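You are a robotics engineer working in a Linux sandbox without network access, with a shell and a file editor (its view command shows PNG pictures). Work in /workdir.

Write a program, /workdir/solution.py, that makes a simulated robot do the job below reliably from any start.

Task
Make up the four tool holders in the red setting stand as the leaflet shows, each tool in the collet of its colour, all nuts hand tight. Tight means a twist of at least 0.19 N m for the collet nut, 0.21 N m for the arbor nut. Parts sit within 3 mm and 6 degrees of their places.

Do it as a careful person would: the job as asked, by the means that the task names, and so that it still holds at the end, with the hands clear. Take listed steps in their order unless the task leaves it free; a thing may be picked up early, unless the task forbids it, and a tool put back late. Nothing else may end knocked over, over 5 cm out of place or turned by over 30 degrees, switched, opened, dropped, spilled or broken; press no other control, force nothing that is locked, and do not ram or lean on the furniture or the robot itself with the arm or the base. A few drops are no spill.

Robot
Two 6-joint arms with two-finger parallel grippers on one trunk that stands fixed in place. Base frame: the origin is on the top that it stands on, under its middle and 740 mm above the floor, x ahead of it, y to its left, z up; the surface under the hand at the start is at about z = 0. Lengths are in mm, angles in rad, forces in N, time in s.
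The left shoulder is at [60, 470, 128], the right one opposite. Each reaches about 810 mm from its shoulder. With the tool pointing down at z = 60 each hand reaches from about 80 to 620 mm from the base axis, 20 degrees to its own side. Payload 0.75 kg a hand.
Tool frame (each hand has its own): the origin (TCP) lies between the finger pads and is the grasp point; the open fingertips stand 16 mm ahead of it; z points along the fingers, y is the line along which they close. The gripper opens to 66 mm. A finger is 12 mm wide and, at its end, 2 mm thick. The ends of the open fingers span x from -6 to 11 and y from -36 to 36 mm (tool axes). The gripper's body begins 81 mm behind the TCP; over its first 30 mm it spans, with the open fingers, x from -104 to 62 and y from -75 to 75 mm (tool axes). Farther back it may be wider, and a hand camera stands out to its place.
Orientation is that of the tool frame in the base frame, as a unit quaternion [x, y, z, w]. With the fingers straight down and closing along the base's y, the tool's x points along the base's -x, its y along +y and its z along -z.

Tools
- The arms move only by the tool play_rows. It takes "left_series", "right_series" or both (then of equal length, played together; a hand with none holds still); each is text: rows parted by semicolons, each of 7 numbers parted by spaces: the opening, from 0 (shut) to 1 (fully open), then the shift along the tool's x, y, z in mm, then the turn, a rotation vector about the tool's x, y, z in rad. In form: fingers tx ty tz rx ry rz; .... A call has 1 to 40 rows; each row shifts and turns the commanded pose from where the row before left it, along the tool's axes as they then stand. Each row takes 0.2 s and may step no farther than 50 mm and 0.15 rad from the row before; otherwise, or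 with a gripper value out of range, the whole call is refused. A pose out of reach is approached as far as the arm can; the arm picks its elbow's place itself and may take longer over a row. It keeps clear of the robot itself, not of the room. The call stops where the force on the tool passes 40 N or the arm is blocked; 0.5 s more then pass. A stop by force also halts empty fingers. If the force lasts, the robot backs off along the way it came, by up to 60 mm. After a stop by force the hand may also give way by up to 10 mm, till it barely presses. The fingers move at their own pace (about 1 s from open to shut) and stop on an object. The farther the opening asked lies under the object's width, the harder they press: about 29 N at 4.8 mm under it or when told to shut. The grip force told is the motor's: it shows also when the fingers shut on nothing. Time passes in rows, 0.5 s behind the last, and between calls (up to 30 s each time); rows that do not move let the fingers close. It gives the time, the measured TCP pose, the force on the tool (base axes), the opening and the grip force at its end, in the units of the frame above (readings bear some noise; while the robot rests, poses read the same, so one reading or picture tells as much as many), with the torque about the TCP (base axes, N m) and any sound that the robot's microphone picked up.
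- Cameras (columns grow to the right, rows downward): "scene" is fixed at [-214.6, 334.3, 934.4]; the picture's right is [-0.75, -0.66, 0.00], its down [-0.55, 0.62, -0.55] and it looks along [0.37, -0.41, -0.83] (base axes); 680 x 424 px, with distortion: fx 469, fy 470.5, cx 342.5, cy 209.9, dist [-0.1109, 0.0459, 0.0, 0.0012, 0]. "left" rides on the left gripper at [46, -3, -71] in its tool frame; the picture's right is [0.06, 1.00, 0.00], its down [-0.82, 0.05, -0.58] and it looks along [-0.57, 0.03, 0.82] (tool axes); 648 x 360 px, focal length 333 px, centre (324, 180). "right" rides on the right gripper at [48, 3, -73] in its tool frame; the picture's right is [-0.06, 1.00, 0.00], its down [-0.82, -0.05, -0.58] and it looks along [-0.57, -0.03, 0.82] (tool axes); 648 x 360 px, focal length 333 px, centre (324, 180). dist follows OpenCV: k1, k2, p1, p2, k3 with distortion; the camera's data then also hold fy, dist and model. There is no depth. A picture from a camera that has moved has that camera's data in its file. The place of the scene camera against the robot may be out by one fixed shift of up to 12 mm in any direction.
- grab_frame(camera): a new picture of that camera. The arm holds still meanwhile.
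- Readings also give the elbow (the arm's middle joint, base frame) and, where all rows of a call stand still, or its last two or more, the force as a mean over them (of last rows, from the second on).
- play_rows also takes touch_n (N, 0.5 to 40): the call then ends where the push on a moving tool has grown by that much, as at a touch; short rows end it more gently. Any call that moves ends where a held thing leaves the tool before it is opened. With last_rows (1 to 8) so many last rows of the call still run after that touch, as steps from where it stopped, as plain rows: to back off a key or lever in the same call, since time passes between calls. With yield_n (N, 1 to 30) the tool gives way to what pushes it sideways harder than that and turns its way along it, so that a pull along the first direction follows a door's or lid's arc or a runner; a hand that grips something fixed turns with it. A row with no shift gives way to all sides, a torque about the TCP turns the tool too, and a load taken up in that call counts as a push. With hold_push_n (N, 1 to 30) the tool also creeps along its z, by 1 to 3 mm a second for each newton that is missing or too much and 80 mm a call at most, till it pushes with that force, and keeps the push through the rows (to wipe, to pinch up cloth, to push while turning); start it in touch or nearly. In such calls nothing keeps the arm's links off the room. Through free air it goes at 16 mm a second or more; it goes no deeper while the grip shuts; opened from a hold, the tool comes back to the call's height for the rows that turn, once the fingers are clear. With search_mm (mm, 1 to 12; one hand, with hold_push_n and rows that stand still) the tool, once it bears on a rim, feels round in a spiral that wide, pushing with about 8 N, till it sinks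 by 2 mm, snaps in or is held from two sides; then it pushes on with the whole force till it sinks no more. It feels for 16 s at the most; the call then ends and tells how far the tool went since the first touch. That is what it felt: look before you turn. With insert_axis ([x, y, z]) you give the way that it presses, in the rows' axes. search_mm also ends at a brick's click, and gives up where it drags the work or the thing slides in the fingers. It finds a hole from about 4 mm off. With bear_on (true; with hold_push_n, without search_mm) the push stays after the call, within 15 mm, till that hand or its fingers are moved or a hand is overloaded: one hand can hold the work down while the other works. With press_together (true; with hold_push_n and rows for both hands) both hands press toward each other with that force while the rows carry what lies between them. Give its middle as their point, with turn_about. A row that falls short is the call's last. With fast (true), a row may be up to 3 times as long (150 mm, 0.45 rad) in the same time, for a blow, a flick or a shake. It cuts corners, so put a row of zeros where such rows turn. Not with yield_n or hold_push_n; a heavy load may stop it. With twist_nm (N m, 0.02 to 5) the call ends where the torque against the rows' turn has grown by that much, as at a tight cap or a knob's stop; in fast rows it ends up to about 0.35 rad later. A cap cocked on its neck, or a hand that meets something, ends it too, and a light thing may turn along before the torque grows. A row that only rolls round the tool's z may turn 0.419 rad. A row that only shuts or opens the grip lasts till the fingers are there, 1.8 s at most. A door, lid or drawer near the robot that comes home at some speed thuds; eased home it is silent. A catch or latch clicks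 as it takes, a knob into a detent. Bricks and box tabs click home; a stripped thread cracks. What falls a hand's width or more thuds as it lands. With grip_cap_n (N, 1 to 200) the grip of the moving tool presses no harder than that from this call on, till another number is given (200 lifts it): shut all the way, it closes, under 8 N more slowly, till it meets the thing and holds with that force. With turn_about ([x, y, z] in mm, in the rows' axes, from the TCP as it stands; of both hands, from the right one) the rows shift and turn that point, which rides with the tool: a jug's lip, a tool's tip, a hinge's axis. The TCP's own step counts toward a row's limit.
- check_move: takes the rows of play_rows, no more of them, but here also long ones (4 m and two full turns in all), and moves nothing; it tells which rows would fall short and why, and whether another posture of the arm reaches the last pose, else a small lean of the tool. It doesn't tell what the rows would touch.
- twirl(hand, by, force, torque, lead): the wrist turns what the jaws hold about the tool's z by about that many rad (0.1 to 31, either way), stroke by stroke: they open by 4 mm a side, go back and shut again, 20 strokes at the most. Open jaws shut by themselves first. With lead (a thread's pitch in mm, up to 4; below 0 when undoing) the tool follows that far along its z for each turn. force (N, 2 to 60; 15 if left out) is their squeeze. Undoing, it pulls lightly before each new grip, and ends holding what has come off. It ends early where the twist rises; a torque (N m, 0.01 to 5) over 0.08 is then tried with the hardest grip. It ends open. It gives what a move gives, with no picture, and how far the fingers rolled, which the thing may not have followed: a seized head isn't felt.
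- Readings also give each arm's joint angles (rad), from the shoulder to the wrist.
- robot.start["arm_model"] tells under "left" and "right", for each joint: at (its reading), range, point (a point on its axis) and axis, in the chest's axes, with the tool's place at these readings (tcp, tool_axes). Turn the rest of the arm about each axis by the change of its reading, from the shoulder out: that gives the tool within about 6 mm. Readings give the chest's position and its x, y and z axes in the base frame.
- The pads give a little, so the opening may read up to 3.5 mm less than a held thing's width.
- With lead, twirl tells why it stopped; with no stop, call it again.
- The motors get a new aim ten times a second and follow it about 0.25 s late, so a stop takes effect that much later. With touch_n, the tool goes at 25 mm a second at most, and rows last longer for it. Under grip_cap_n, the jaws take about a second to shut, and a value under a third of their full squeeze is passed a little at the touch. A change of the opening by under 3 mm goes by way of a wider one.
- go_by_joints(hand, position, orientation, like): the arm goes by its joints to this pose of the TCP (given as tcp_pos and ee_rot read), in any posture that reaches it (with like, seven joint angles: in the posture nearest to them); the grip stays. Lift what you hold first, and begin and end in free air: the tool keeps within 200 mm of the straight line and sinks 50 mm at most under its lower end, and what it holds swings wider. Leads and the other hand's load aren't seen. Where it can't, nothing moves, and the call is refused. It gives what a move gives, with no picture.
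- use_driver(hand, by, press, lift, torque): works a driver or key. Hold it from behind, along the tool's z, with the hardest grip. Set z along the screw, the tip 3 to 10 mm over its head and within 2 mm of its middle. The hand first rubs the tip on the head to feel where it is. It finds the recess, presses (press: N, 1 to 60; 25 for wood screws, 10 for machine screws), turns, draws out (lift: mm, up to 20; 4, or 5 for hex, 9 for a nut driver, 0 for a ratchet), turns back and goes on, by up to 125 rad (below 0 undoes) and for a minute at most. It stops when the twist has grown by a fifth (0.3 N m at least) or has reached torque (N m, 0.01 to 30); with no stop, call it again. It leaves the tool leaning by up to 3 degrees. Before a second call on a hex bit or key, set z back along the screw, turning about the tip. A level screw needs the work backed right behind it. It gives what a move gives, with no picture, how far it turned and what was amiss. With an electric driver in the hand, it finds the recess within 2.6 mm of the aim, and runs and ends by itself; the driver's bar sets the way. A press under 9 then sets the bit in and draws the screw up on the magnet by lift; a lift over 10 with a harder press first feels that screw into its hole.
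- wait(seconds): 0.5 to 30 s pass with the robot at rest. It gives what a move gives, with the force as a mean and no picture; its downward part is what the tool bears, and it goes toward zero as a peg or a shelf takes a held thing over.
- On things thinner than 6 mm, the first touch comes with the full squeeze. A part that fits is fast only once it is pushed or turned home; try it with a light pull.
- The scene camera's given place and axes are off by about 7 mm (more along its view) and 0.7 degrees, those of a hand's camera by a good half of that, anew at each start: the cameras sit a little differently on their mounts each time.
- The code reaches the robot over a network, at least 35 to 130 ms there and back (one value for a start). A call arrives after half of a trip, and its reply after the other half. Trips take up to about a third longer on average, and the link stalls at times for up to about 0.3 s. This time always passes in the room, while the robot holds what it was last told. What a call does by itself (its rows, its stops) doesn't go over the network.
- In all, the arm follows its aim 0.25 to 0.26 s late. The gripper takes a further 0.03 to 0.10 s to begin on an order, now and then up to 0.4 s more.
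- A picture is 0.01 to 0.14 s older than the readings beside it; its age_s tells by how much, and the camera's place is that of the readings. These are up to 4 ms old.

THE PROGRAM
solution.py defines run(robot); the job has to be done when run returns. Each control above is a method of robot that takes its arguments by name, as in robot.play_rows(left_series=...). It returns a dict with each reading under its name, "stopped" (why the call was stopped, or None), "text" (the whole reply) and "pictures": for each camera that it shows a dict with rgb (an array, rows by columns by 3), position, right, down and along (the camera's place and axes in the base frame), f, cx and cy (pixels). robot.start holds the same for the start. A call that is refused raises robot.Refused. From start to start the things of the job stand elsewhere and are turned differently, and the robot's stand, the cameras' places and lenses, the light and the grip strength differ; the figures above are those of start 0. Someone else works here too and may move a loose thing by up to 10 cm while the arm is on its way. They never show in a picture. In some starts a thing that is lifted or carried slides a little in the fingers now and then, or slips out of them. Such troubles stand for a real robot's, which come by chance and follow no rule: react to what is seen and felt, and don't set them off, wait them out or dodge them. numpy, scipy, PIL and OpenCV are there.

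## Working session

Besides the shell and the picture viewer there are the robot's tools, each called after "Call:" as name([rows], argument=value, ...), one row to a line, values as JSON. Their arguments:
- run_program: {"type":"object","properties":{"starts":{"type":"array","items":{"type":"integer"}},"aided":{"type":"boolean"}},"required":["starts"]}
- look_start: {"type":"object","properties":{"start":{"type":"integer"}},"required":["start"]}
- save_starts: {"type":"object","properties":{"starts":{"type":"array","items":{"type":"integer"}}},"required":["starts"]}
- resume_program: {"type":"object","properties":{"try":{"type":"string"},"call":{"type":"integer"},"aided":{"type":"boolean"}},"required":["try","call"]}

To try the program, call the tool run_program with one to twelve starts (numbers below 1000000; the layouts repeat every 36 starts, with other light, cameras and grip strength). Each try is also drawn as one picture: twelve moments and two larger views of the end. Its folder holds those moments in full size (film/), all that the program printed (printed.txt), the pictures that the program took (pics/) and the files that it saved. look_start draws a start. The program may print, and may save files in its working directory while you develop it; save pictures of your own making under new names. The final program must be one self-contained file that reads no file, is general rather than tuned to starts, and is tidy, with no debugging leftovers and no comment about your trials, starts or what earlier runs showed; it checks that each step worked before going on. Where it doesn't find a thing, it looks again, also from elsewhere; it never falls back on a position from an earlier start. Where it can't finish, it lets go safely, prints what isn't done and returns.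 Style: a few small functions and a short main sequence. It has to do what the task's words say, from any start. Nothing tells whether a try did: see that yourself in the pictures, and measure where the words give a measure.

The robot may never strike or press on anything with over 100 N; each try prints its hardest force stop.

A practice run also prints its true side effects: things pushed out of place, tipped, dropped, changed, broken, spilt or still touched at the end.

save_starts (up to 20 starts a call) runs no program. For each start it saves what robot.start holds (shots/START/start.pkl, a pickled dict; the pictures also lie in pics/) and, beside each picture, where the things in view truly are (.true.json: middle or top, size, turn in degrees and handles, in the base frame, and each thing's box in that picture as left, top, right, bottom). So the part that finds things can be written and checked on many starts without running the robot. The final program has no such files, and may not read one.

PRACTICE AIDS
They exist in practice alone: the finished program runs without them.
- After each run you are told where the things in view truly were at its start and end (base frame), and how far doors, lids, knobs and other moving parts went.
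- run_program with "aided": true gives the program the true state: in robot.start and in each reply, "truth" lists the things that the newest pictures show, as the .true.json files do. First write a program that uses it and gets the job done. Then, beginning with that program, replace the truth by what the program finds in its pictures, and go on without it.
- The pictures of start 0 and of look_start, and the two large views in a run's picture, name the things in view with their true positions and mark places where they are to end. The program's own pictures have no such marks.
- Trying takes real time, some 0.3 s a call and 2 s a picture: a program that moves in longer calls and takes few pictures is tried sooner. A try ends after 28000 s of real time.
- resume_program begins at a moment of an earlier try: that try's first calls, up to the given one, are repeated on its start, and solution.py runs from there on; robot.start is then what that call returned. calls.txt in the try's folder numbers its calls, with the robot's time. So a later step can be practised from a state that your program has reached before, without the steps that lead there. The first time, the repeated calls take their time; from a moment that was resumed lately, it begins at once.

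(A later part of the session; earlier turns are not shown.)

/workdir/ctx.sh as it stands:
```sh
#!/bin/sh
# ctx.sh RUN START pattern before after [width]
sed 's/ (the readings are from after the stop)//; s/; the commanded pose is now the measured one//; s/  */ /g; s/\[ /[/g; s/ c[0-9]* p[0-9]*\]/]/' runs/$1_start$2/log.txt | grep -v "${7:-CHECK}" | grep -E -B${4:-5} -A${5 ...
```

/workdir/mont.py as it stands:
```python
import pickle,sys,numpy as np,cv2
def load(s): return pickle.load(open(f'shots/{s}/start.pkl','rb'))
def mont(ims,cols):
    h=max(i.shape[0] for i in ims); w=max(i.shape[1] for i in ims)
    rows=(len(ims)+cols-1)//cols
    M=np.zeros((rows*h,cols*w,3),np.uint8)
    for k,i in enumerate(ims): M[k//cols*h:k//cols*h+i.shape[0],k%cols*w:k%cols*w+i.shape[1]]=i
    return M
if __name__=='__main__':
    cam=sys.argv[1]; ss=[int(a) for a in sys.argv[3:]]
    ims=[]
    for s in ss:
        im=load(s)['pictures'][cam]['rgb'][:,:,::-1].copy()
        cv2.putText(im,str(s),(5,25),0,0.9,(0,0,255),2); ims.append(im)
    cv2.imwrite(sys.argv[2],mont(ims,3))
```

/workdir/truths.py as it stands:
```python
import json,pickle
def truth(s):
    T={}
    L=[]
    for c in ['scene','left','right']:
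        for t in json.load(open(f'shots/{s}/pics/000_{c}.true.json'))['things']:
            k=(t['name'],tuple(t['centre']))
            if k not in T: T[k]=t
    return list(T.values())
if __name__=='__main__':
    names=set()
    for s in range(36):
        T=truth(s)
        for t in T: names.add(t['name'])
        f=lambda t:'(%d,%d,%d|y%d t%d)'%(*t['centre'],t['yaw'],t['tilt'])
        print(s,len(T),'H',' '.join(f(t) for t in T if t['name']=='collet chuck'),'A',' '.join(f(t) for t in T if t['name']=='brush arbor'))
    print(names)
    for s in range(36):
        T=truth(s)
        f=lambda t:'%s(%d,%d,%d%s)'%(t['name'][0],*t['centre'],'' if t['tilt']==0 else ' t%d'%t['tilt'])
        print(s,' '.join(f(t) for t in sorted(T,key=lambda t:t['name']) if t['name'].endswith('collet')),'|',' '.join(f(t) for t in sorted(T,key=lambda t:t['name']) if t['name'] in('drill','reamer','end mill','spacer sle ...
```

```bash
cd /workdir && cat src/f_cell.py src/e_room.py
```

```text
# ---------------------------------------------------------------- the work cell

PARKED = np.array([0.0, -0.55, 1.45, 0.0, 1.75, 0.0])
TRUNK = disc(0, 0, 55, 900)


class Cell:
    """What is known of the table: the fixtures, the parts and the room that is not known to be free."""

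    def __init__(self, robot):
        self.arms = [Arm(robot, "left"), Arm(robot, "right")]
        self.stations = {arm: view_stations(arm) for arm in self.arms}
        self.stand, self.board, self.sightings = None, None, []
        self.pots = [Thing("pot", POT, None) for _ in range(4)]
        self.rack_pots, self.sockets, self.slabs, self.things = [], [], [], []
        self.surveyed, self.last_seen, self.searches = False, {}, dict.fromkeys(KINDS, 0)
        self.vain_tries = []
        self.chance = np.random.default_rng(0)

    def set_stand(self, pose):
        self.stand = pose
        for number, pot in enumerate(self.pots):
            pot.pose = None if pose is None else pose @ shift([0, (1.5 - number) * POT_PITCH, 0])

    def around(self, without=()):
        """All solids whose place is known."""
        solids = self.pots + self.rack_pots + self.sockets + self.things
        return [thing for thing in solids if thing.pose is not None and thing not in without]

    def column(self, point, without=()):
        """The upright solids that stand over or under a point."""
        return [thing for thing in self.around(without) if thing.axis[Z] > 0.95 and length((place(thing.pose) - point)[:2]) < 12]

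    def berths(self, name):
        """Places at which a part may stand in or on something. A holder may also hang between two pots of the rack."""
        berths = [place(pot.pose) + (SEATED[name] + KEY_HEIGHT * (name in HOLDERS)) * UP for pot in self.pots]
        if name in HOLDERS:
            berths += [place(a.pose + b.pose) / 2 + RACK_POT.top * UP for a, b in combinations_with_replacement(self.rack_pots, 2)]
        return berths + [place(hole.pose) for hole in self.sockets if name in CUTTERS]

    def loose(self, names):
        return [thing for thing in self.things if thing.name in names and not thing.fitted and thing.pose is not None]

    def missing(self, name):
        return KINDS[name].count - sum(thing.name == name for thing in self.things)

    def on_board(self, points):
        if self.board is None:
            return np.zeros(len(points), bool)
        return (np.abs(carried(inverse(self.board), points)[:, :2]) < BOARD_SIZE / 2).all(1)

    def support(self, point):
        return BOARD_TOP * self.on_board(point[None])[0]

    def forget(self, thing, point):
        """Notes that a part is no longer where it was, but likely near a point."""
        self.things.remove(thing)
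        self.last_seen[thing.name], self.searches[thing.name] = point, 0

    def tries_at(self, thing):
        """How often it was tried in vain to take a part from where this one is."""
        return sum(length(point - thing.centre) < 25 for point in self.vain_tries)

    def unseen(self):
        """Points on top of the room that something unknown may take up."""
        points = grid(span(-100, 800, 4), span(-800, 800, 4), [170])
        if self.surveyed:
            points[:, Z] = max([40] + [kind.solid.top + 10 for kind in KINDS.values() if self.missing(kind.name)])
        else:
            points[points[:, X] > 450, Z] = 290
        return points

    def heights(self, without=(), cautious=False, floor=-np.inf):
        shoulders = [disc(*place(arm.base)[:2], radius, height) for arm in self.arms for radius, height in ((105, 90), (88, 170))]
        points = [TRUNK, *shoulders, *self.slabs] + ([self.unseen()] if cautious else [])
        return shared_heights(np.vstack(points + [thing.skin() for thing in self.around(without)]).tobytes(), floor)

    def parked(self, arm):
        return np.abs(arm.joints - PARKED)[:3].max() < 0.25

    def park(self, arm):
        if not self.parked(arm):
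            travel(arm, self.heights(cautious=True), np.r_[PARKED[:5], np.clip(arm.joints[5], -1.5, 1.5)])

    def move(self, arm, joints, pace=1.0):
        """Takes an arm to the joints, once the other one is parked."""
        self.park(self.arms[arm is self.arms[0]])
        travel(arm, self.heights(cautious=True), joints, pace)

    def room_to_open(self, arm, joints):
        return self.heights().clearance(carried(arm.tool_at(joints[None]), finger_points(OPEN)))[0] >= 5

    def look_from(self, arm, joints, narrow=OPEN):
        """A view from the joints. The fingers open wide for it, but only where they have room."""
        opening = OPEN if self.room_to_open(arm, joints) else narrow
        arm.opening = opening if self.room_to_open(arm, arm.joints) else min(arm.opening, opening)
        self.move(arm, joints)
        if arm.opening != opening:
            arm.set_opening(opening)
        return arm.look()


def view_stations(arm):
    """A spread of joints at which the arm's camera looks down on the table."""
    rng = np.random.default_rng(1)
    count = 30000
    eye = rng.uniform([0, -150, 240], [560, 750, 480], (count, 3)) * [1, arm.sign, 1]
    along = unit(np.c_[rng.normal(0, 0.5, (count, 2)), -np.ones(count)])
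    joints = arm.solve(pointing(eye, along) @ spin(Z, rng.uniform(-np.pi, np.pi, count)) @ inverse(arm.mount))
    return joints[(np.abs(joints[:, 3]) < 1.3) & (np.abs(joints[:, 0]) < 1.7)][:2500]


def coverage(arm, joints, points, border=25):
    """For each of the joints, which points the camera would show, and from how far."""
    seen = carried(inverse(arm.tool_at(joints) @ arm.mount), points)
    free = cv2.erode(arm.lens.between_fingers(arm.mount, OPEN).astype(np.uint8), np.ones((border, border), np.uint8))
    return lookup(free, arm.lens.project(seen)) > 0, length(seen)


def free_stations(cell, arm):
    stations = cell.stations[arm]
    return stations[arm_clearance(arm, cell.heights(cautious=True), stations, OPEN) >= 25]


def effort(arm, joints):
    """Rough time that the arm needs to get to the joints."""
    return (np.abs(joints - arm.joints) * [2, 1.5, 1.5, 1.4, 1.4, 1.4]).max(-1)


def viewpoints(cell, arm, thing, elevation):
    """Joints from which an arm's camera shows a thing well, near to some elevation, and the cost of each."""
    reach, rise, bearing, roll = grid([130, 170, 230], np.radians([30, 45, 60, 80]), circle(16), circle(8)).T
    toward = -np.c_[np.cos(rise) * np.cos(bearing), np.cos(rise) * np.sin(bearing), np.sin(rise)]
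    cameras = pointing(thing.centre - (reach + thing.solid.bound)[:, None] * toward, toward) @ spin(Z, roll) @ spin(X, -0.3)
    joints = arm.solve(cameras @ inverse(arm.mount), 0.05)
    cost = reach / 40 + 4 * np.abs(rise - elevation) + 3 * np.abs(toward @ thing.axis) * (abs(thing.axis[Z]) < 0.7) + np.abs(joints[:, 3])
    reached = np.isfinite(cost)
    joints, cost, points = joints[reached], cost[reached], thing.skin()[::len(thing.solid.skin) // 40]
    if len(joints):
        heights = cell.heights([thing, *cell.column(place(thing.pose))])
        hidden = np.array([heights.hides(eye, points + 3 * UP) for eye in place(cameras[reached])])
        cost += 12 * np.mean(hidden | ~coverage(arm, joints, points)[0], axis=1) + arm.shunned(joints)
        cost += np.where(arm_clearance(arm, cell.heights(cautious=True), joints, OPEN) < 25, np.inf, 0)
    return joints[np.isfinite(cost)], cost[np.isfinite(cost)]


def look_at(cell, arms, thing, elevation, earlier=()):
    """A good view of a thing by the best placed of some arms, from another side than the earlier views."""
    options = []
    for arm in arms:
        joints, cost = viewpoints(cell, arm, thing, elevation)
        bearings = unit(place(arm.tool_at(joints) @ arm.mount) - thing.centre)
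        cost += 1.5 * length(joints - arm.joints) + sum(20 * np.maximum(bearings @ unit(view.eye - thing.centre) - 0.6, 0) for view in earlier)
        options += [(cost.min(), arm, joints[cost.argmin()])] if len(cost) else []
    if not options:
        raise Trouble("no camera can get to the %s" % thing.name)
    _, arm, joints = min(options, key=lambda option: option[0])
    return cell.look_from(arm, joints)


# ---------------------------------------------------------------- calibration on the stand

def guess_stand(view):
    """The pose of the stand that best explains the red in a view, and how well it does (0 to 1)."""
    red = view.mask("red")
    solid = np.minimum.reduce([cv2.blur(view.plan(red * view.free, height), (19, 19)) for height in (35, 55, 80)])
    options = grid(span(150, 450, 4), span(-350, 350, 4), np.radians(span(-24, 24, 3)))
    pots = options[:, None, :2] + POT_PITCH * np.arange(-1.5, 2)[:, None] * np.c_[-np.sin(options[:, 2]), np.cos(options[:, 2])][:, None]
    values = solid[plan_cells(pots)]
    score = (values.mean(1) + values.min(1)) / 2
    x, y, yaw = options[score.argmax()]
    return shift([x, y, 0]) @ spin(Z, yaw), score.max()


def aligned_to_red(view, stand, pots, most=70):
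    """The stand's pose, swung about the camera till its outline covers the red in the picture."""
    expected = np.zeros((HEIGHT + 2 * most, WIDTH + 2 * most), np.float32)
    for pot in pots:
        cv2.fillConvexPoly(expected, cv2.convexHull((view.project(pot.skin()[::7]) + most).astype(np.int32)), 1)
    match = cv2.matchTemplate(expected, (2 * view.mask("red") - 1) * view.free, cv2.TM_CCORR)
    down, right = (most - np.array(np.unravel_index(match.argmax(), match.shape))) / view.arm.lens.focal
    return view.pose @ spin(Y, right) @ spin(X, -down) @ inverse(view.pose) @ stand


def sight_stand(cell, view, guess):
    """Measures the stand from the camera and, if that worked, corrects the calibration with it."""
    pots = [pot.at(guess @ inverse(cell.stand) @ pot.pose) for pot in cell.pots]
    start = aligned_to_red(view, guess, pots)
    pots = [pot.at(start @ inverse(guess) @ pot.pose) for pot in pots]
    pose, information, share = fit_edges([view], pots, [], start, doubt_of(0.08, 25), (14, 9, 6, 4, 2.5, 2))
    if share < 0.45:
        return False
    cell.sightings.append((view.arm, view.reading, inverse(view.pose) @ pose, np.linalg.inv(information + 1e-4 * np.eye(6))))
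    adjust_calibration(cell)
    return True


def adjust_calibration(cell):
    """Fits both arms' errors and the stand's place to all sightings."""
    usual = np.tile(np.r_[[0.035] * 6, [0.007] * 3, [6.0] * 3, [1.0] * 3], 2)
    groups = []
    for arm in cell.arms:
        own = [sighting[1:] for sighting in cell.sightings if sighting[0] is arm]
        if own:
            readings, seen, doubts = map(np.array, zip(*own))
            ahead = arm.tool_at(readings + arm.offsets) @ arm.mount @ seen
            nudges = [to_twist(inverse(ahead) @ arm.tool_at(readings + arm.offsets + nudge) @ arm.mount @ seen) for nudge in 0.0007 * np.eye(6)]
            doubts = doubts + np.einsum("kni,knj->nij", nudges, nudges) + doubt_of(0.0005, 0.15)
            groups.append((arm, readings, inverse(seen), np.linalg.inv(np.linalg.cholesky(doubts))))

    def misfit(values):
        for number, arm in enumerate(cell.arms):
            arm.set_errors(values[15 * number:15 * number + 15])
        cell.set_stand(shift([*values[30:32], 0]) @ spin(Z, values[32]))
        misses = [values[:30] / usual]
        for arm, readings, unseen, whiten in groups:
            twists = to_twist(unseen @ inverse(arm.tool_at(readings + arm.offsets) @ arm.mount) @ cell.stand)
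            miss = np.einsum("nij,nj->ni", whiten, twists)
            misses.append((miss / (1 + (miss ** 2).sum(1, keepdims=True) / 50) ** 0.35).ravel())
        return np.concatenate(misses)

    start = np.r_[cell.arms[0].errors, cell.arms[1].errors, place(cell.stand)[:2], np.arctan2(cell.stand[1, 0], cell.stand[0, 0])]
    misfit(least_squares(misfit, start, x_scale=np.r_[usual, 20, 20, 0.05], max_nfev=40, ftol=1e-5).x)


def first_sight(cell, arm):
    """Finds the stand with an arm that is not calibrated yet."""
    stations, guess, known = free_stations(cell, arm), cell.stand, cell.stand
    for _ in range(10):
        if guess is None:
            wanted = grid([230, 300, 370], span(-330, 330, 30), [50])
        else:
            wanted = carried(guess, grid([-50, 50], span(-180, 180, 30), [15, 85]))
        shown, distance = coverage(arm, stations, wanted)
        steep = place(arm.tool_at(stations) @ arm.mount)[:, 2:] / distance
        best = np.argmax((shown * steep).mean(1) - distance.mean(1) / 1000 - effort(arm, stations) / 100)
        view = cell.look_from(arm, stations[best])
        stations = stations[length(stations - stations[best]) > 0.6]
        arm.lens.balance([view])
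        guess, score = guess_stand(view)
        cell.set_stand(guess if known is None else known)
        if score > 0.45 and sight_stand(cell, view, guess):
            return view
        cell.set_stand(known)
        guess = guess if score > 0.3 and known is None else known
    raise Trouble("the %s camera does not find the stand" % arm.side)


def calibrate(cell, arm, count=10):
    """Looks at the stand from postures that differ as much as possible. Returns the views."""
    views = [first_sight(cell, arm)]
    stations, tried = free_stations(cell, arm), [arm.joints]
    while len(views) < count:
        if len(tried) > 2 * count:
            raise Trouble("the %s arm cannot be calibrated" % arm.side)
        shown, distance = coverage(arm, stations, np.vstack([pot.skin()[::300] for pot in cell.pots]))
        novelty = np.min([length((stations - joints) * [2, 1.5, 1.5, 1, 1.2, 0.5]) for joints in tried], axis=0)
        worth = np.minimum(novelty, 0.5 * len(views) + 0.3) * np.minimum(shown.mean(1), 0.8) ** 2 / distance.mean(1)
        tried.append(stations[np.argmax(worth / (1 + effort(arm, stations) / 15))])
        with suppress(Trouble):
            view = cell.look_from(arm, tried[-1])
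            if sight_stand(cell, view, cell.stand):
                views.append(view)
    arm.lens.balance(views)
    return views


# ---------------------------------------------------------------- survey

TABLE_MIDDLE, TABLE_REACH = np.array([340, -40]), np.array([380, 780])
TABLE_POINTS = grid(span(0, 700, 35), span(-780, 660, 35), [20])


def well_seen(arm, joints, points, farthest=520):
    """For each of the joints, which points the camera shows from near enough and from above."""
    shown, distance = coverage(arm, joints, points, 41)
    height = place(arm.tool_at(joints) @ arm.mount)[:, 2:] - points[:, Z]
    return shown & (distance < farthest) & (height > 0.62 * distance)


def sweep(cell, arm, points, worth, least, farthest=520):
    """Yields views of the points, the most rewarding first, while any promises more than the least worth."""
    stations = cell.chance.permutation(free_stations(cell, arm))[:700]
    seen = well_seen(arm, stations, points, farthest)
    while True:
        heights, gains = cell.heights(), seen @ worth / (1 + effort(arm, stations) / 12)
        best = np.argsort(-gains)[:25]
        clear = [seen[k] & ~heights.hides(place(arm.tool_at(stations[k]) @ arm.mount), points) for k in best]
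        choice = np.argmax([gains[k] * (c @ worth) / (seen[k] @ worth + 1e-9) for k, c in zip(best, clear)])
        if clear[choice] @ worth < least:
            return
        worth[clear[choice]] *= 0.15
        seen[best[choice]] = False
        with suppress(Trouble):
            yield cell.look_from(arm, stations[best[choice]])


# ---------------------------------------------------------------- free space and travel

def box(low, high, step=15):
    """Points on the faces of a box."""
    points = grid(*[span(a, b, step) for a, b in zip(low, high)])
    return points[((points == low) | (points == high)).any(1)]


HAND_POINTS = np.vstack([box((-24, -75, -100), (24, 75, -80), 17),      # rail
                         box((36, -18, -92), (62, 18, -68), 18),        # camera
                         box((-118, -27, -134), (-45, 27, -98), 19),    # bracket
                         [(45 * np.cos(a), 45 * np.sin(a), z) for a in circle(8) for z in (-140, -180, -220)]])
FINGER_POINTS = np.array([(x, y, z) for z in (16, 8, 0, -10, -22, -35, -48, -60, -72) for wide in [min(1, (16 - z) / 64)]
                          for x in span(-3 - 23 * wide, 9 + 17 * wide, 14) for y in span(0, 3 + 22 * wide, 14)])


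def finger_points(opening):
    finger = FINGER_POINTS + [0, opening / 2, 0]
    return np.vstack([finger, finger * [1, -1, 1]])


FOREARM_POINTS = np.array([(40 * np.cos(a), 40 * np.sin(a), z) for a in circle(6) for z in span(100, 300, 50)])


class Heights:
    """How high the table and all that stands on it rise, widened by several margins. None is kept from a given floor."""
    CELL, CORNER, SHAPE = 2.5, np.array([-300.0, -1000.0]), (500, 800)
    MARGINS = np.array([0, 2.5, 5, 10, 15, 25])

    def __init__(self, points, floor=-np.inf):
        top = np.zeros(self.SHAPE, np.float32)
        np.maximum.at(top, self.cells(points), points[:, Z].astype(np.float32))
        top = cv2.morphologyEx(top, cv2.MORPH_CLOSE, np.ones((3, 3), np.uint8))
        ground = np.minimum(top, floor)
        top[top <= floor] = -99
        layers = [top]
        for more in np.diff(self.MARGINS):
            size = 2 * int(more / self.CELL) + 1
            layers.append(cv2.dilate(layers[-1], cv2.getStructuringElement(cv2.MORPH_ELLIPSE, (size, size))) + np.float32(more))
        self.layers = np.maximum(np.dstack(layers), ground[..., None])

    def cells(self, points):
        index = np.clip(np.round((points[..., :2] - self.CORNER) / self.CELL), 0, np.array(self.SHAPE) - 1).astype(int)
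        return index[..., 0], index[..., 1]

    def top(self, points):
        return self.layers[(*self.cells(points), 0)]

    def clearance(self, points):
        """The widest margin that each set of points keeps; below zero where it touches."""
        kept = (points[..., 2:] > self.layers[self.cells(points)]).all(-2).sum(-1)
        return np.r_[-2.5, self.MARGINS][kept]

    def hides(self, eye, points):
        """Whether something stands between the eye and each point."""
        line = points[..., None, :] + np.linspace(0.04, 0.8, 20)[:, None] * (eye - points)[..., None, :]
        return (line[..., Z] < self.top(line)).any(-1)


@lru_cache(maxsize=3)
def shared_heights(packed_points, floor):
    return Heights(np.frombuffer(packed_points).reshape(-1, 3), floor)


def disc(x, y, radius, height):
    points = grid(span(-radius, radius, 4), span(-radius, radius, 4), [height])
    return points[length(points[:, :2]) <= radius] + [x, y, 0]


def body_points(arm, joints):
    forearm, tool = link_poses(joints)
    return np.concatenate([carried(arm.base @ tool, HAND_POINTS), carried(arm.base @ forearm, FOREARM_POINTS)], 1)


def arm_clearance(arm, heights, joints, opening, load=np.zeros((0, 3))):
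    """Clearance of the forearm, the hand and the points of a load (in the tool's frame) at each of the joints."""
    ahead = np.vstack([finger_points(opening), load])
    return np.concatenate([np.minimum(heights.clearance(body_points(arm, part)), heights.clearance(carried(arm.tool_at(part), ahead)))
                           for part in np.array_split(joints, len(joints) // 200 + 1)])


def foot_gap(arm, joints):
    """How far the commanded hand stays out of the zone that the robot keeps free around the arm's own foot."""
    points = carried(link_poses(joints - arm.offsets - sag(joints))[1], grid([0], [-41, 41], [-66, -33]))
    return np.hypot(np.maximum(length(points[..., :2]) - 80, 0), np.maximum(points[..., Z] + 52, 0)).min(-1) - 56


def wrist_radius(joints):
    """How far the wrist is from the waist's axis. Close to it, the robot no longer follows rows faithfully."""
    return length(UPPER_ARM) * np.sin(joints[:, 1] + ELBOW_SET) + FOREARM * np.sin(joints[:, 1] + joints[:, 2])


def joint_line(corners, step=0.04):
    return np.vstack([corners[:1]] + [np.linspace(a, b, int(np.abs(b - a).max() / step) + 2)[1:] for a, b in zip(corners, corners[1:])])


def paced(path, pace):
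    """The joints of a path that lie a row apart; a pace of 1 is the full speed."""
    poses = link_poses(path)[1]
    steps = to_twist(inverse(poses[:-1]) @ poses[1:])
    effort = np.r_[0, np.cumsum(np.maximum(length(steps[:, :3]) / 0.13, length(steps[:, 3:]) / 43) + 1e-9)]
    marks = np.linspace(0, effort[-1], int(effort[-1] / pace) + 2)[1:]
    return np.transpose([np.interp(marks, effort, column) for column in path.T])


def raised(arm, joints, rise):
    """The same wrist, drawn up and in."""
    tool = arm.tool_at(joints)
    inward = unit((place(arm.base) - place(tool)) * [1, 1, 0])
    options = arm.solve(shift(rise * UP + np.arange(0, 200, 15)[:, None] * inward) @ tool)
    options = options[options[:, 2] > min(0.8, joints[2])]
    return options[0] if len(options) else joints


def ways(arm, goal):
    """Yields ways to the joints as lists of corners: first the direct ones, then some roundabout ones."""
    start, rng = arm.joints, np.random.default_rng(len(arm.mishaps))
    yield [start, goal]
    for rise in (40, 90, 160):
        first, last = raised(arm, start, rise), raised(arm, goal, rise)
        yield [start, first, last, goal]
        yield [start, first, raised(arm, (first + last) / 2, rise), last, goal]
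        yield [start, first, *[np.r_[joints[0], -0.5, 1.5, joints[3:]] for joints in (first, last)], last, goal]
    for _ in range(40):
        first, last = (raised(arm, joints, rng.uniform(20, 160)) for joints in (start, goal))
        middle = first + rng.uniform() * (last - first) + rng.normal([0, -0.3, -0.2, 0, 0, 0], [0.3, 0.3, 0.3, 0.4, 0.4, 0.4])
        yield [start, first, np.clip(middle, JOINT_LOW + [0.1, 0.1, 0.35, 0.1, 0.1, 0.1], JOINT_HIGH - 0.1), last, goal]


def steered(arm, joints, point, goals):
    """The joints, with those of the shoulder and the elbow changed so that a point of the tool's frame comes near the goals."""
    for _ in range(5):
        places = carried(arm.tool_at(joints[:, None] + 0.001 * np.eye(4, 6, -1)), point[None])[:, :, 0]
        slopes = (places[:, 1:] - places[:, :1]) / 0.001
        step = np.linalg.solve(slopes @ slopes.swapaxes(1, 2) + 50 ** 2 * np.eye(3), slopes @ (goals - places[:, 0])[..., None])
        joints[:, :3] = np.clip(joints[:, :3] + np.clip(step[..., 0], -0.4, 0.4), JOINT_LOW[:3] + 0.15, JOINT_HIGH[:3] - 0.1)
    return joints


def low_ways(arm, goal):
    """Yields ways on which the held part keeps low, however the wrist turns meanwhile."""
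    point, rng = arm.held.at(arm.in_hand).centre, np.random.default_rng(len(arm.mishaps))
    ends, share = carried(arm.tool_at(np.array([arm.joints, goal])), point[None])[:, 0], np.linspace(0, 1, 7)[:, None]
    for boldness in np.linspace(0.2, 2, 120):
        first, last = ends + boldness * rng.exponential(50, (2, 1)) * UP
        line = first + share * (last - first) + boldness * np.sin(np.pi * share) * [*rng.normal(0, 60, 2), rng.exponential(50)]
        timing = share ** np.exp(np.r_[0, 0, 0, rng.normal(0, 0.6, 3)])
        yield [arm.joints, *steered(arm, arm.joints + timing * (goal - arm.joints), point, line), goal]


def carrying_cost(arm, path):
    """A part is best carried low and by a short way, so that it cannot fall far."""
    height = carried(arm.tool_at(path) @ arm.in_hand, np.zeros((1, 3)))[:, 0, Z]
    return height.max() + height.mean() + len(path)


def routes(arm, heights, goal):
    """Yields paths to the joints that keep clear of everything: those with room to spare, then the tight ones."""
    load, paths, tight = np.zeros((0, 3)), (joint_line(np.array(corners)) for corners in ways(arm, goal)), []
    if arm.held is not None:
        load = carried(arm.in_hand, arm.held.solid.skin[::15])
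        paths = sorted([*paths, *(joint_line(np.array(corners)) for corners in low_ways(arm, goal))], key=lambda path: carrying_cost(arm, path))
    for path in paths:
        if wrist_radius(path).min() < min(100, *wrist_radius(path[[0, -1]])) - 3:
            continue
        kept = arm_clearance(arm, heights, path, max(arm.gap, arm.opening), load)
        tool = place(arm.tool_at(path))
        away = length(tool - tool[0]), length(tool - tool[-1])
        wanted = np.minimum(25, np.minimum(kept[0] + away[0] / 5, kept[-1] + away[1] / 5))
        shortfall = np.maximum(wanted - 5 - kept, 0).sum()
        if shortfall == 0:
            yield path
        elif not np.any((kept < 0) & (wanted > 15)):
            tight.append((shortfall + 30 * np.sum(kept < 0) + len(path) / 5, path))
    yield from (path for _, path in sorted(tight, key=lambda entry: entry[0])[:5])


def travel(arm, heights, goal, pace=1.0):
    if not arm.command_known:
        arm.renew_command()
    arm.bias = -arm.sag(arm.reading)
    for path in routes(arm, heights, goal):
        path = paced(path, pace)
        if arm.allowed(arm.commanded_poses(arm.commands_for(path)[0])):
            if arm.follow(path):
                return
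            raise Trouble("the %s arm was stopped on its way" % arm.side)
    arm.mishaps = np.vstack([arm.mishaps, goal])
    raise Trouble("there is no free way for the %s arm" % arm.side)


def glide(arm, goal, step=15.0, free=True):
    """Moves the tool along a line."""
    path = arm.solve(straight(arm.tool, goal, step))
    if np.isnan(path).any() or np.abs(np.diff(np.vstack([arm.joints, path]), axis=0)).max() > 0.8:
        arm.mishaps = np.vstack([arm.mishaps, arm.joints])
        raise Trouble("the %s arm cannot reach" % arm.side)
    if not arm.follow(path, free):
        raise Trouble("the %s hand was stopped" % arm.side)


def settle(arm, goal, tolerance=1.0, point=np.zeros(3), step=15.0):
    """Brings the tool to a pose in free air, correcting till a point of its frame is in place.

    Height counts half. Returns how far off the point stays.
    """
    misses = []
    for _ in range(8):
        glide(arm, goal, step)
        misses.append(carried(arm.tool, point[None])[0] - carried(goal, point[None])[0])
        blocked = len(misses) > 2 and length(misses[-1]) > 4 and length(np.ptp(misses[-3:], axis=0)) < 2
        if blocked or length(misses[-1] * [1, 1, 0.5]) < tolerance:
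            break
    dbg("settle", len(misses), misses[-1])
    return length(misses[-1] * [1, 1, 0.5])


def descend(arm):
    """Lowers the hand till it, or what it holds, rests on something."""
    for _ in range(30):
        height = arm.tool[Z, 3]
        glide(arm, shift(-12 * UP) @ arm.tool, 6, free=False)
        if arm.tool[Z, 3] > height - 4:
            return
```

```bash
cd /workdir && ./ctx.sh 037 112 "PLAN reamer" 0 60 170 | head -130; cat t36.py; cat off.py | head -80
```

```text
[773.2] PLAN reamer cost 3.5 take 1.4 from [420.5 -165.49 57.69] to [296.94 121.09 118. ] [0. 0. 1.]
[777.3] look reamer pic [98, 99] match 0.18 [-0.76 0.74 -0.7 ] at [419.74 -164.75 6.99] [0. -0. 1.]
[781.1] settle 2 [0.43 -0.54 0.48]
[783.6] settle 2 [-0.6 0.52 -0.32]
[784.9] gripped reamer right h 76 tilt -36 gap 8.5
[786.8] slide 0
[786.8] load reamer pic 100 share 0.73 gap 8.5 [-0.03 0. -0.03 0.48 -0.05 0.5 ]
[786.8] believed [418.58 -166.9 109.28] tilt 0.6
[786.8] TRUE reamer [417.0, -165.0, 111.0] yaw -89.0 tilt 1 [61.0, 161.0]
[793.1] CALL play_rows [] stopped stopped in row 24 (right hand): the held thing left the tool | heard: thud F[0.0, 0.8, 0.0] T[0.02, -0.02, 0.02] gap 0.1
[793.1] TROUBLE the right arm was stopped on its way 
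[798.1] SEARCH reamer
[807.1] follow up reamer 0.31 [317.11 77.45 16.19]
[814.1] found reamer 0.35 [314.48 75.76 17.7 ] [-0.98 -0.19 0.02]
[819.1] look reamer pic [104] match 0.43 [0.52 -1.41 -0.09] at [363.78 85.2 15.72] [-0.98 -0.22 0.04]
[825.6] look reamer pic [105] match 0.39 [0.03 0.71 -1.58] at [363.76 86.2 17.27] [-0.97 -0.22 -0.02]
[825.6] merit lead 3.75 2
[825.6] TRUE reamer [313.0, 77.0, 17.0] yaw 102.0 tilt 90 [11.0, 23.0]
[825.6] SHOVE reamer left cost 22.8 [-49.76 4.89 0. ] tool [383.5 83.88 29.59] [-0.39 0. -0.92]
[835.2] settle 3 [-0.49 -0.05 1.12]
[841.0] TRUE reamer [298.0, 82.0, 17.0] yaw 119.0 tilt 90 [11.0, 23.0]
[849.9] found reamer 0.30 [301.88 78.26 15.85] [-0.84 -0.53 -0.05]
[856.8] look reamer pic [108] match 0.38 [-1.78 2.49 -0.28] at [344.13 104.28 18.34] [-0.88 -0.47 -0.06]
[856.8] merit lead 2.03 1
[856.8] TRUE reamer [298.0, 82.0, 17.0] yaw 119.0 tilt 90 [11.0, 23.0]
[856.8] TROUBLE there is no way to take the reamer 
[863.6] look reamer pic [109] match 0.29 [-2.26 2.71 0.03] at [341.4 107.85 18.41] [-0.87 -0.49 -0.06]
[863.6] merit lead 1.70 1
[863.6] TRUE reamer [298.0, 82.0, 17.0] yaw 119.0 tilt 90 [11.0, 23.0]
[863.6] TROUBLE there is no way to take the reamer 
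[871.0] look reamer pic [110] match 0.31 [0.62 1.57 0.05] at [340.51 111.95 18.34] [-0.84 -0.54 -0.05]
[879.0] look reamer pic [111] match 0.35 [1.17 -3.46 0.07] at [344.12 104.29 17.98] [-0.89 -0.45 -0.05]
[879.0] merit lead 1.98 2
[879.0] TRUE reamer [298.0, 82.0, 17.0] yaw 119.0 tilt 90 [11.0, 23.0]
[879.0] TROUBLE there is no way to take the reamer 
[884.2] SEARCH reamer
[888.2] follow up reamer 0.37 [302.54 84.44 15.75]
[893.0] found reamer 0.31 [298.95 85.81 20.75] [0.85 0.47 0.23]
[898.6] look reamer pic [115] match 0.00 [0.02 -0.22 0.11] at [255.99 62.68 9.56] [0.86 0.46 0.23]
[902.5] look reamer pic [116] match 0.37 [3.71 -2.72 -0.73] at [260.79 58.69 7.72] [0.84 0.49 0.25]
[909.8] look reamer pic [117] match 0.30 [-0.21 -2.15 0.17] at [258.41 61.15 7.2 ] [0.88 0.4 0.26]
[912.5] look reamer pic [118] match 0.16 [3.75 1.39 -0.58] at [263.58 61.97 6.85] [0.86 0.45 0.25]
[912.5] merit lead 0.64 3
[912.5] TRUE reamer [298.0, 82.0, 17.0] yaw 119.0 tilt 90 [11.0, 23.0]
[912.5] TROUBLE there is no way to take the reamer 
[917.6] SEARCH reamer
[920.8] follow up reamer 0.32 [307.26 82.25 30.62]
[927.8] found reamer 0.38 [301.42 81.24 16.6 ] [-0.89 -0.44 -0.14]
[934.7] look reamer pic [122] match 0.40 [1.76 1.34 -0.5 ] at [346.33 106.92 22.89] [-0.86 -0.49 -0.14]
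[941.9] look reamer pic [123] match 0.40 [-2.55 -1.04 0.15] at [344.91 104.3 21. ] [-0.89 -0.45 -0.09]
[941.9] merit lead 2.27 2
[941.9] TRUE reamer [298.0, 82.0, 17.0] yaw 119.0 tilt 90 [11.0, 23.0]
[941.9] TROUBLE there is no way to take the reamer 
[947.0] SEARCH reamer
[949.5] follow up reamer 0.29 [301.2 87.39 17.71]
[955.8] found reamer 0.35 [305.27 83.51 17.11] [0.88 0.46 0.15]
[961.9] look reamer pic [127] match 0.35 [-1.25 -0.79 -0.21] at [260.27 59.41 10.35] [0.87 0.47 0.13]
[961.9] merit lead 2.56 1
[961.9] TRUE reamer [298.0, 82.0, 17.0] yaw 119.0 tilt 90 [11.0, 23.0]
[961.9] TROUBLE there is no way to take the reamer 
[966.9] SEARCH reamer
--
[1779.3] PLAN reamer cost 34.7 take 23.5 from [265.52 63.94 16.5 ] to [296.94 121.09 118. ] [0. 0. 1.]
[1785.3] look reamer pic [257, 258] match 0.40 [-0. -0.48 0.17] at [307.5 90.55 14.89] [-0.84 -0.54 0.04]
[1788.0] settle 1 [-0.68 -0.86 -3.31]
[1790.0] settle 2 [0.41 -0.81 -0.13]
[1791.0] gripped reamer left h 62 tilt 60 gap 8.5
[1792.9] slide 0
[1792.9] load reamer pic 259 share 0.80 gap 8.5 [0.16 0.01 -0.29 -0.77 0.01 0.71]
[1792.9] believed [266.94 64.84 69.18] tilt 88.7
[1792.9] TRUE reamer [264.0, 66.0, 71.0] yaw 126.0 tilt 91 [64.0, 77.0]
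[1802.1] slide 0
[1802.1] load reamer pic 260 share 0.86 gap 8.5 [-0. 0.01 -0.04 -0.09 0.07 0.59]
[1802.1] believed [300.01 119.82 219.68] tilt 0.7
[1802.1] TRUE reamer [296.0, 120.0, 220.0] yaw -121.0 tilt 2 [170.0, 270.0]
[1802.1] target share 0.00 [0. 0. 0.]
[1805.0] settle 3 [0.32 -0.67 -0.09]
[1806.5] over the hole 5.0
[1814.1] settle 8 [0.61 -0.18 -0.09]
[1815.8] step 0 [np.float64(-0.7685756721117798)]
[1816.6] peck 0 0 [2. 1.16 33.4 ]
[1819.4] settle 3 [-0.08 0.81 -0.4 ]
[1821.2] step 0 [np.float64(-1.2746016692992441)]
[1822.0] peck 1.7 0 [4.93 3.03 31.91]
[1828.6] settle 7 [-0.47 -0.58 -0.41]
[1830.3] step 0 [np.float64(-1.018479014124921)]
[1831.1] peck -1.7 0 [1.05 0.84 32.33]
[1834.8] settle 4 [0.26 -0.1 0.84]
[1836.5] step 0 [np.float64(-4.8610332320013185)]
[1837.3] peck 0 1.5 [0.1 2.22 28.44]
[1841.2] settle 4 [0.62 0.26 -0.86]
[1842.9] peck 0 -1.5 [0.89 -2.43 25.92]
[1844.4] slid to 16 [-0.71 -2.91 18.94]
[1845.7] slid to 9 [-2.38 -3.45 11.01]
[1847.0] slid to 0 [-2.37 -5.13 1.35]
[1847.0] put at [-1.3 -6.19 1.34]
[1847.0] TRUE reamer [290.0, 114.0, 171.0] yaw -120.0 tilt 18 [122.0, 221.0]
[1848.8] SOUND heard: thud F[-0.7, 0.8, -0.6] T[-0.01, 0.0, 0.03] gap 29.4
[1848.8] let go [-1.8 -6. 2.22]
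[1854.0] look reamer pic [261] match 0.05 [0.44 -0.3 -0.5 ] at [297.39 120.76 117.5 ] [-0. 0. 1.]
[1857.4] look reamer pic [262] match 0.06 [-0.34 -1. -0.45] at [296.88 120.6 117.56] [-0.01 -0.01 1. ]
[1864.9] look reamer pic [263] match 0.04 [0.27 -0.13 -0.5 ] at [297.18 120.95 117.5 ] [0. 0. 1.]
[1864.9] TRUE reamer [283.0, 83.0, 17.0] yaw 95.0 tilt 90 [11.0, 23.0]
[1864.9] SEARCH reamer
[1864.9] follow up reamer 0.35 [490.6 69.03 18.72]
[1876.8] follow up reamer 0.34 [280.07 81.7 17.72]
[1884.3] found reamer 0.40 [284.45 80.47 16.49] [1. 0.08 -0.04]
[1884.3] TROUBLE the reamer was not where it had been 
[1893.7] look reamer pic [269] match 0.31 [-0.17 0.44 -0.03] at [234.51 76.98 19.21] [1. 0.08 -0.05]
[1897.1] look reamer pic [270] match 0.35 [0.63 -1.71 -0.4 ] at [235.27 73.6 18.11] [0.99 0.11 -0.04]
[1897.1] merit lead 2.97 2
[1897.1] TRUE reamer [283.0, 83.0, 17.0] yaw 95.0 tilt 90 [11.0, 23.0]
[1897.1] SHOVE reamer left cost 17.5 [49.87 3.58 0. ] tool [212.1 76.11 31.8 ] [0.64 0. -0.76]
[1909.0] settle 3 [-0.97 -0.4 0.49]
[1915.2] TRUE reamer [302.0, 86.0, 17.0] yaw 96.0 tilt 90 [11.0, 23.0]
[1924.6] found reamer 0.38 [302.72 84.18 15.09] [0.99 0.08 -0.11]
[1929.8] look reamer pic [273] match 0.36 [-0.5 0.1 0.08] at [252.63 79.22 19.14] [0.99 0.1 -0.08]
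[1929.8] merit lead 2.43 1
[1929.8] TRUE reamer [302.0, 86.0, 17.0] yaw 96.0 tilt 90 [11.0, 23.0]
[1929.8] TROUBLE there is no way to take the reamer 
[1936.7] look reamer pic [274] match 0.36 [-0.08 -0.35 0.25] at [252.54 78.92 19.34] [0.99 0.1 -0.08]
[1936.7] merit lead 2.30 1
[1936.7] TRUE reamer [302.0, 86.0, 17.0] yaw 96.0 tilt 90 [11.0, 23.0]
from off import *
import lib,sys
lib.dbg=lambda *a:None
def prep(run):
    cell,views=open_run(run)
    n=int(re.search(r' p(\d+)\] CHECKPOINT',open('runs/%s/log.txt'%run).read())[1]) if run>'012' else len(views)
    views=[v for v in views[:n] if v.gap>60]; note_fixtures(cell,views); return cell,views
if __name__=='__main__':
  for run in sys.argv[1:]:
    cell,views=prep(run); T=[t for t in true_things(int(run.split('start')[1])%36) if t.name in HOLDERS]
    for name in HOLDERS:
        F=candidates(cell,views,KINDS[name])
        def lab(t):
            d=min([(length(t.centre-o.centre),i) for i,o in enumerate(T)]); o=T[d[1]]; return '%s%d:%.0f'%(o.name[0],d[1],d[0]) if d[0]<40 else 'x'
        print(run,name,*['%.2f(%s)'%(m,lab(t)) for t,m in F[:7]])
def cached(run):
    f='tmp/fix_%s.pkl'%run
    cell,views=open_run(run)
    m=re.search(r' p(\d+)\] CHECKPOINT',open('runs/%s/log.txt'%run).read()); n=int(m[1]) if m and run>'012' else len(views)
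    sv=[v for v in views[:n] if v.gap>60]
    if not os.path.exists(f):
        note_fixtures(cell,sv); pickle.dump((cell.board,cell.slabs,[t.pose for t in cell.sockets],[t.pose for t in cell.rack_pots]),open(f,'wb'))
    cell.board,cell.slabs,a,b=pickle.load(open(f,'rb')); cell.sockets=[Thing("socket",socket(6),p) for p in a]; cell.rack_pots=[Thing('rack',RACK_POT,p) for p in b]; cell.surveyed=True
    return cell,sv,views
import pickle,glob,re,os,time
from lib import *
from mont import load,mont
from truths import truth
np.set_printoptions(suppress=True,precision=2,linewidth=200)
def open_run(run):
    s=int(run.split('start')[1]); d='runs/'+run
    class R: start=load(s%36)
    cell=Cell(R); err,st,sg,greys=pickle.load(open(d+'/cal.pkl','rb')); views=[]; cell.set_stand(st)
    arms={a.side:a for a in cell.arms}
    P=[pickle.load(open(f,'rb')) for f in sorted(glob.glob(d+'/v/*.pkl'))]
    for p in P: a=arms[p['side']]; a.built_mount,a.built_shoulder=p['built_mount'],p['shoulder']
    for a,e,g in zip(cell.arms,err,greys): a.set_errors(e); a.lens.grey=g
    cell.sightings=[(arms[x[0]],)+tuple(x[1:]) for x in sg]
    for i,p in enumerate(P):
        v=View(arms[p['side']],cv2.imread(d+'/v/%03d.png'%i)[...,::-1].copy(),p['reading'],p['gap']); v.n=i; v.info=p; views.append(v)
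    return cell,views
NM={'collet chuck':'chuck','brush arbor':'arbor','spacer sleeve':'spacer','deburring brush':'brush','brush washer':'washer'}
def true_thing(t):
    so=KINDS[NM.get(t['name'],t['name'])].solid; a,b=np.radians([t['yaw'],t['tilt']]); ax=np.array([np.cos(a)*np.sin(b),np.sin(a)*np.sin(b),np.cos(b)])
    return Thing(NM.get(t['name'],t['name']),so,pointing(np.array(t['centre'])-so.middle*ax,ax))
def true_things(s): return [true_thing(t) for t in truth(s) if NM.get(t['name'],t['name']) in KINDS]
def draw(view,things,others=(),im=None,col=(0,255,0)):
    im=view.rgb[...,::-1].copy() if im is None else im
    for t in things:
        p,_,_=visible_edges(view,[t],[o for o in others if o is not t])
        for u in view.project(p): im[int(round(u[1])),int(round(u[0]))]=col
    return im
def crop(view,im,thing,size=200,R=None):
    c=view.project(thing.centre); r=(R or thing.solid.bound*1.25)*332.6/length(thing.centre-view.eye); k=size/2/r
    return cv2.warpAffine(im,np.array([[k,0,size/2-k*c[0]],[0,k,size/2-k*c[1]]]),(size,size),flags=cv2.INTER_CUBIC)
```

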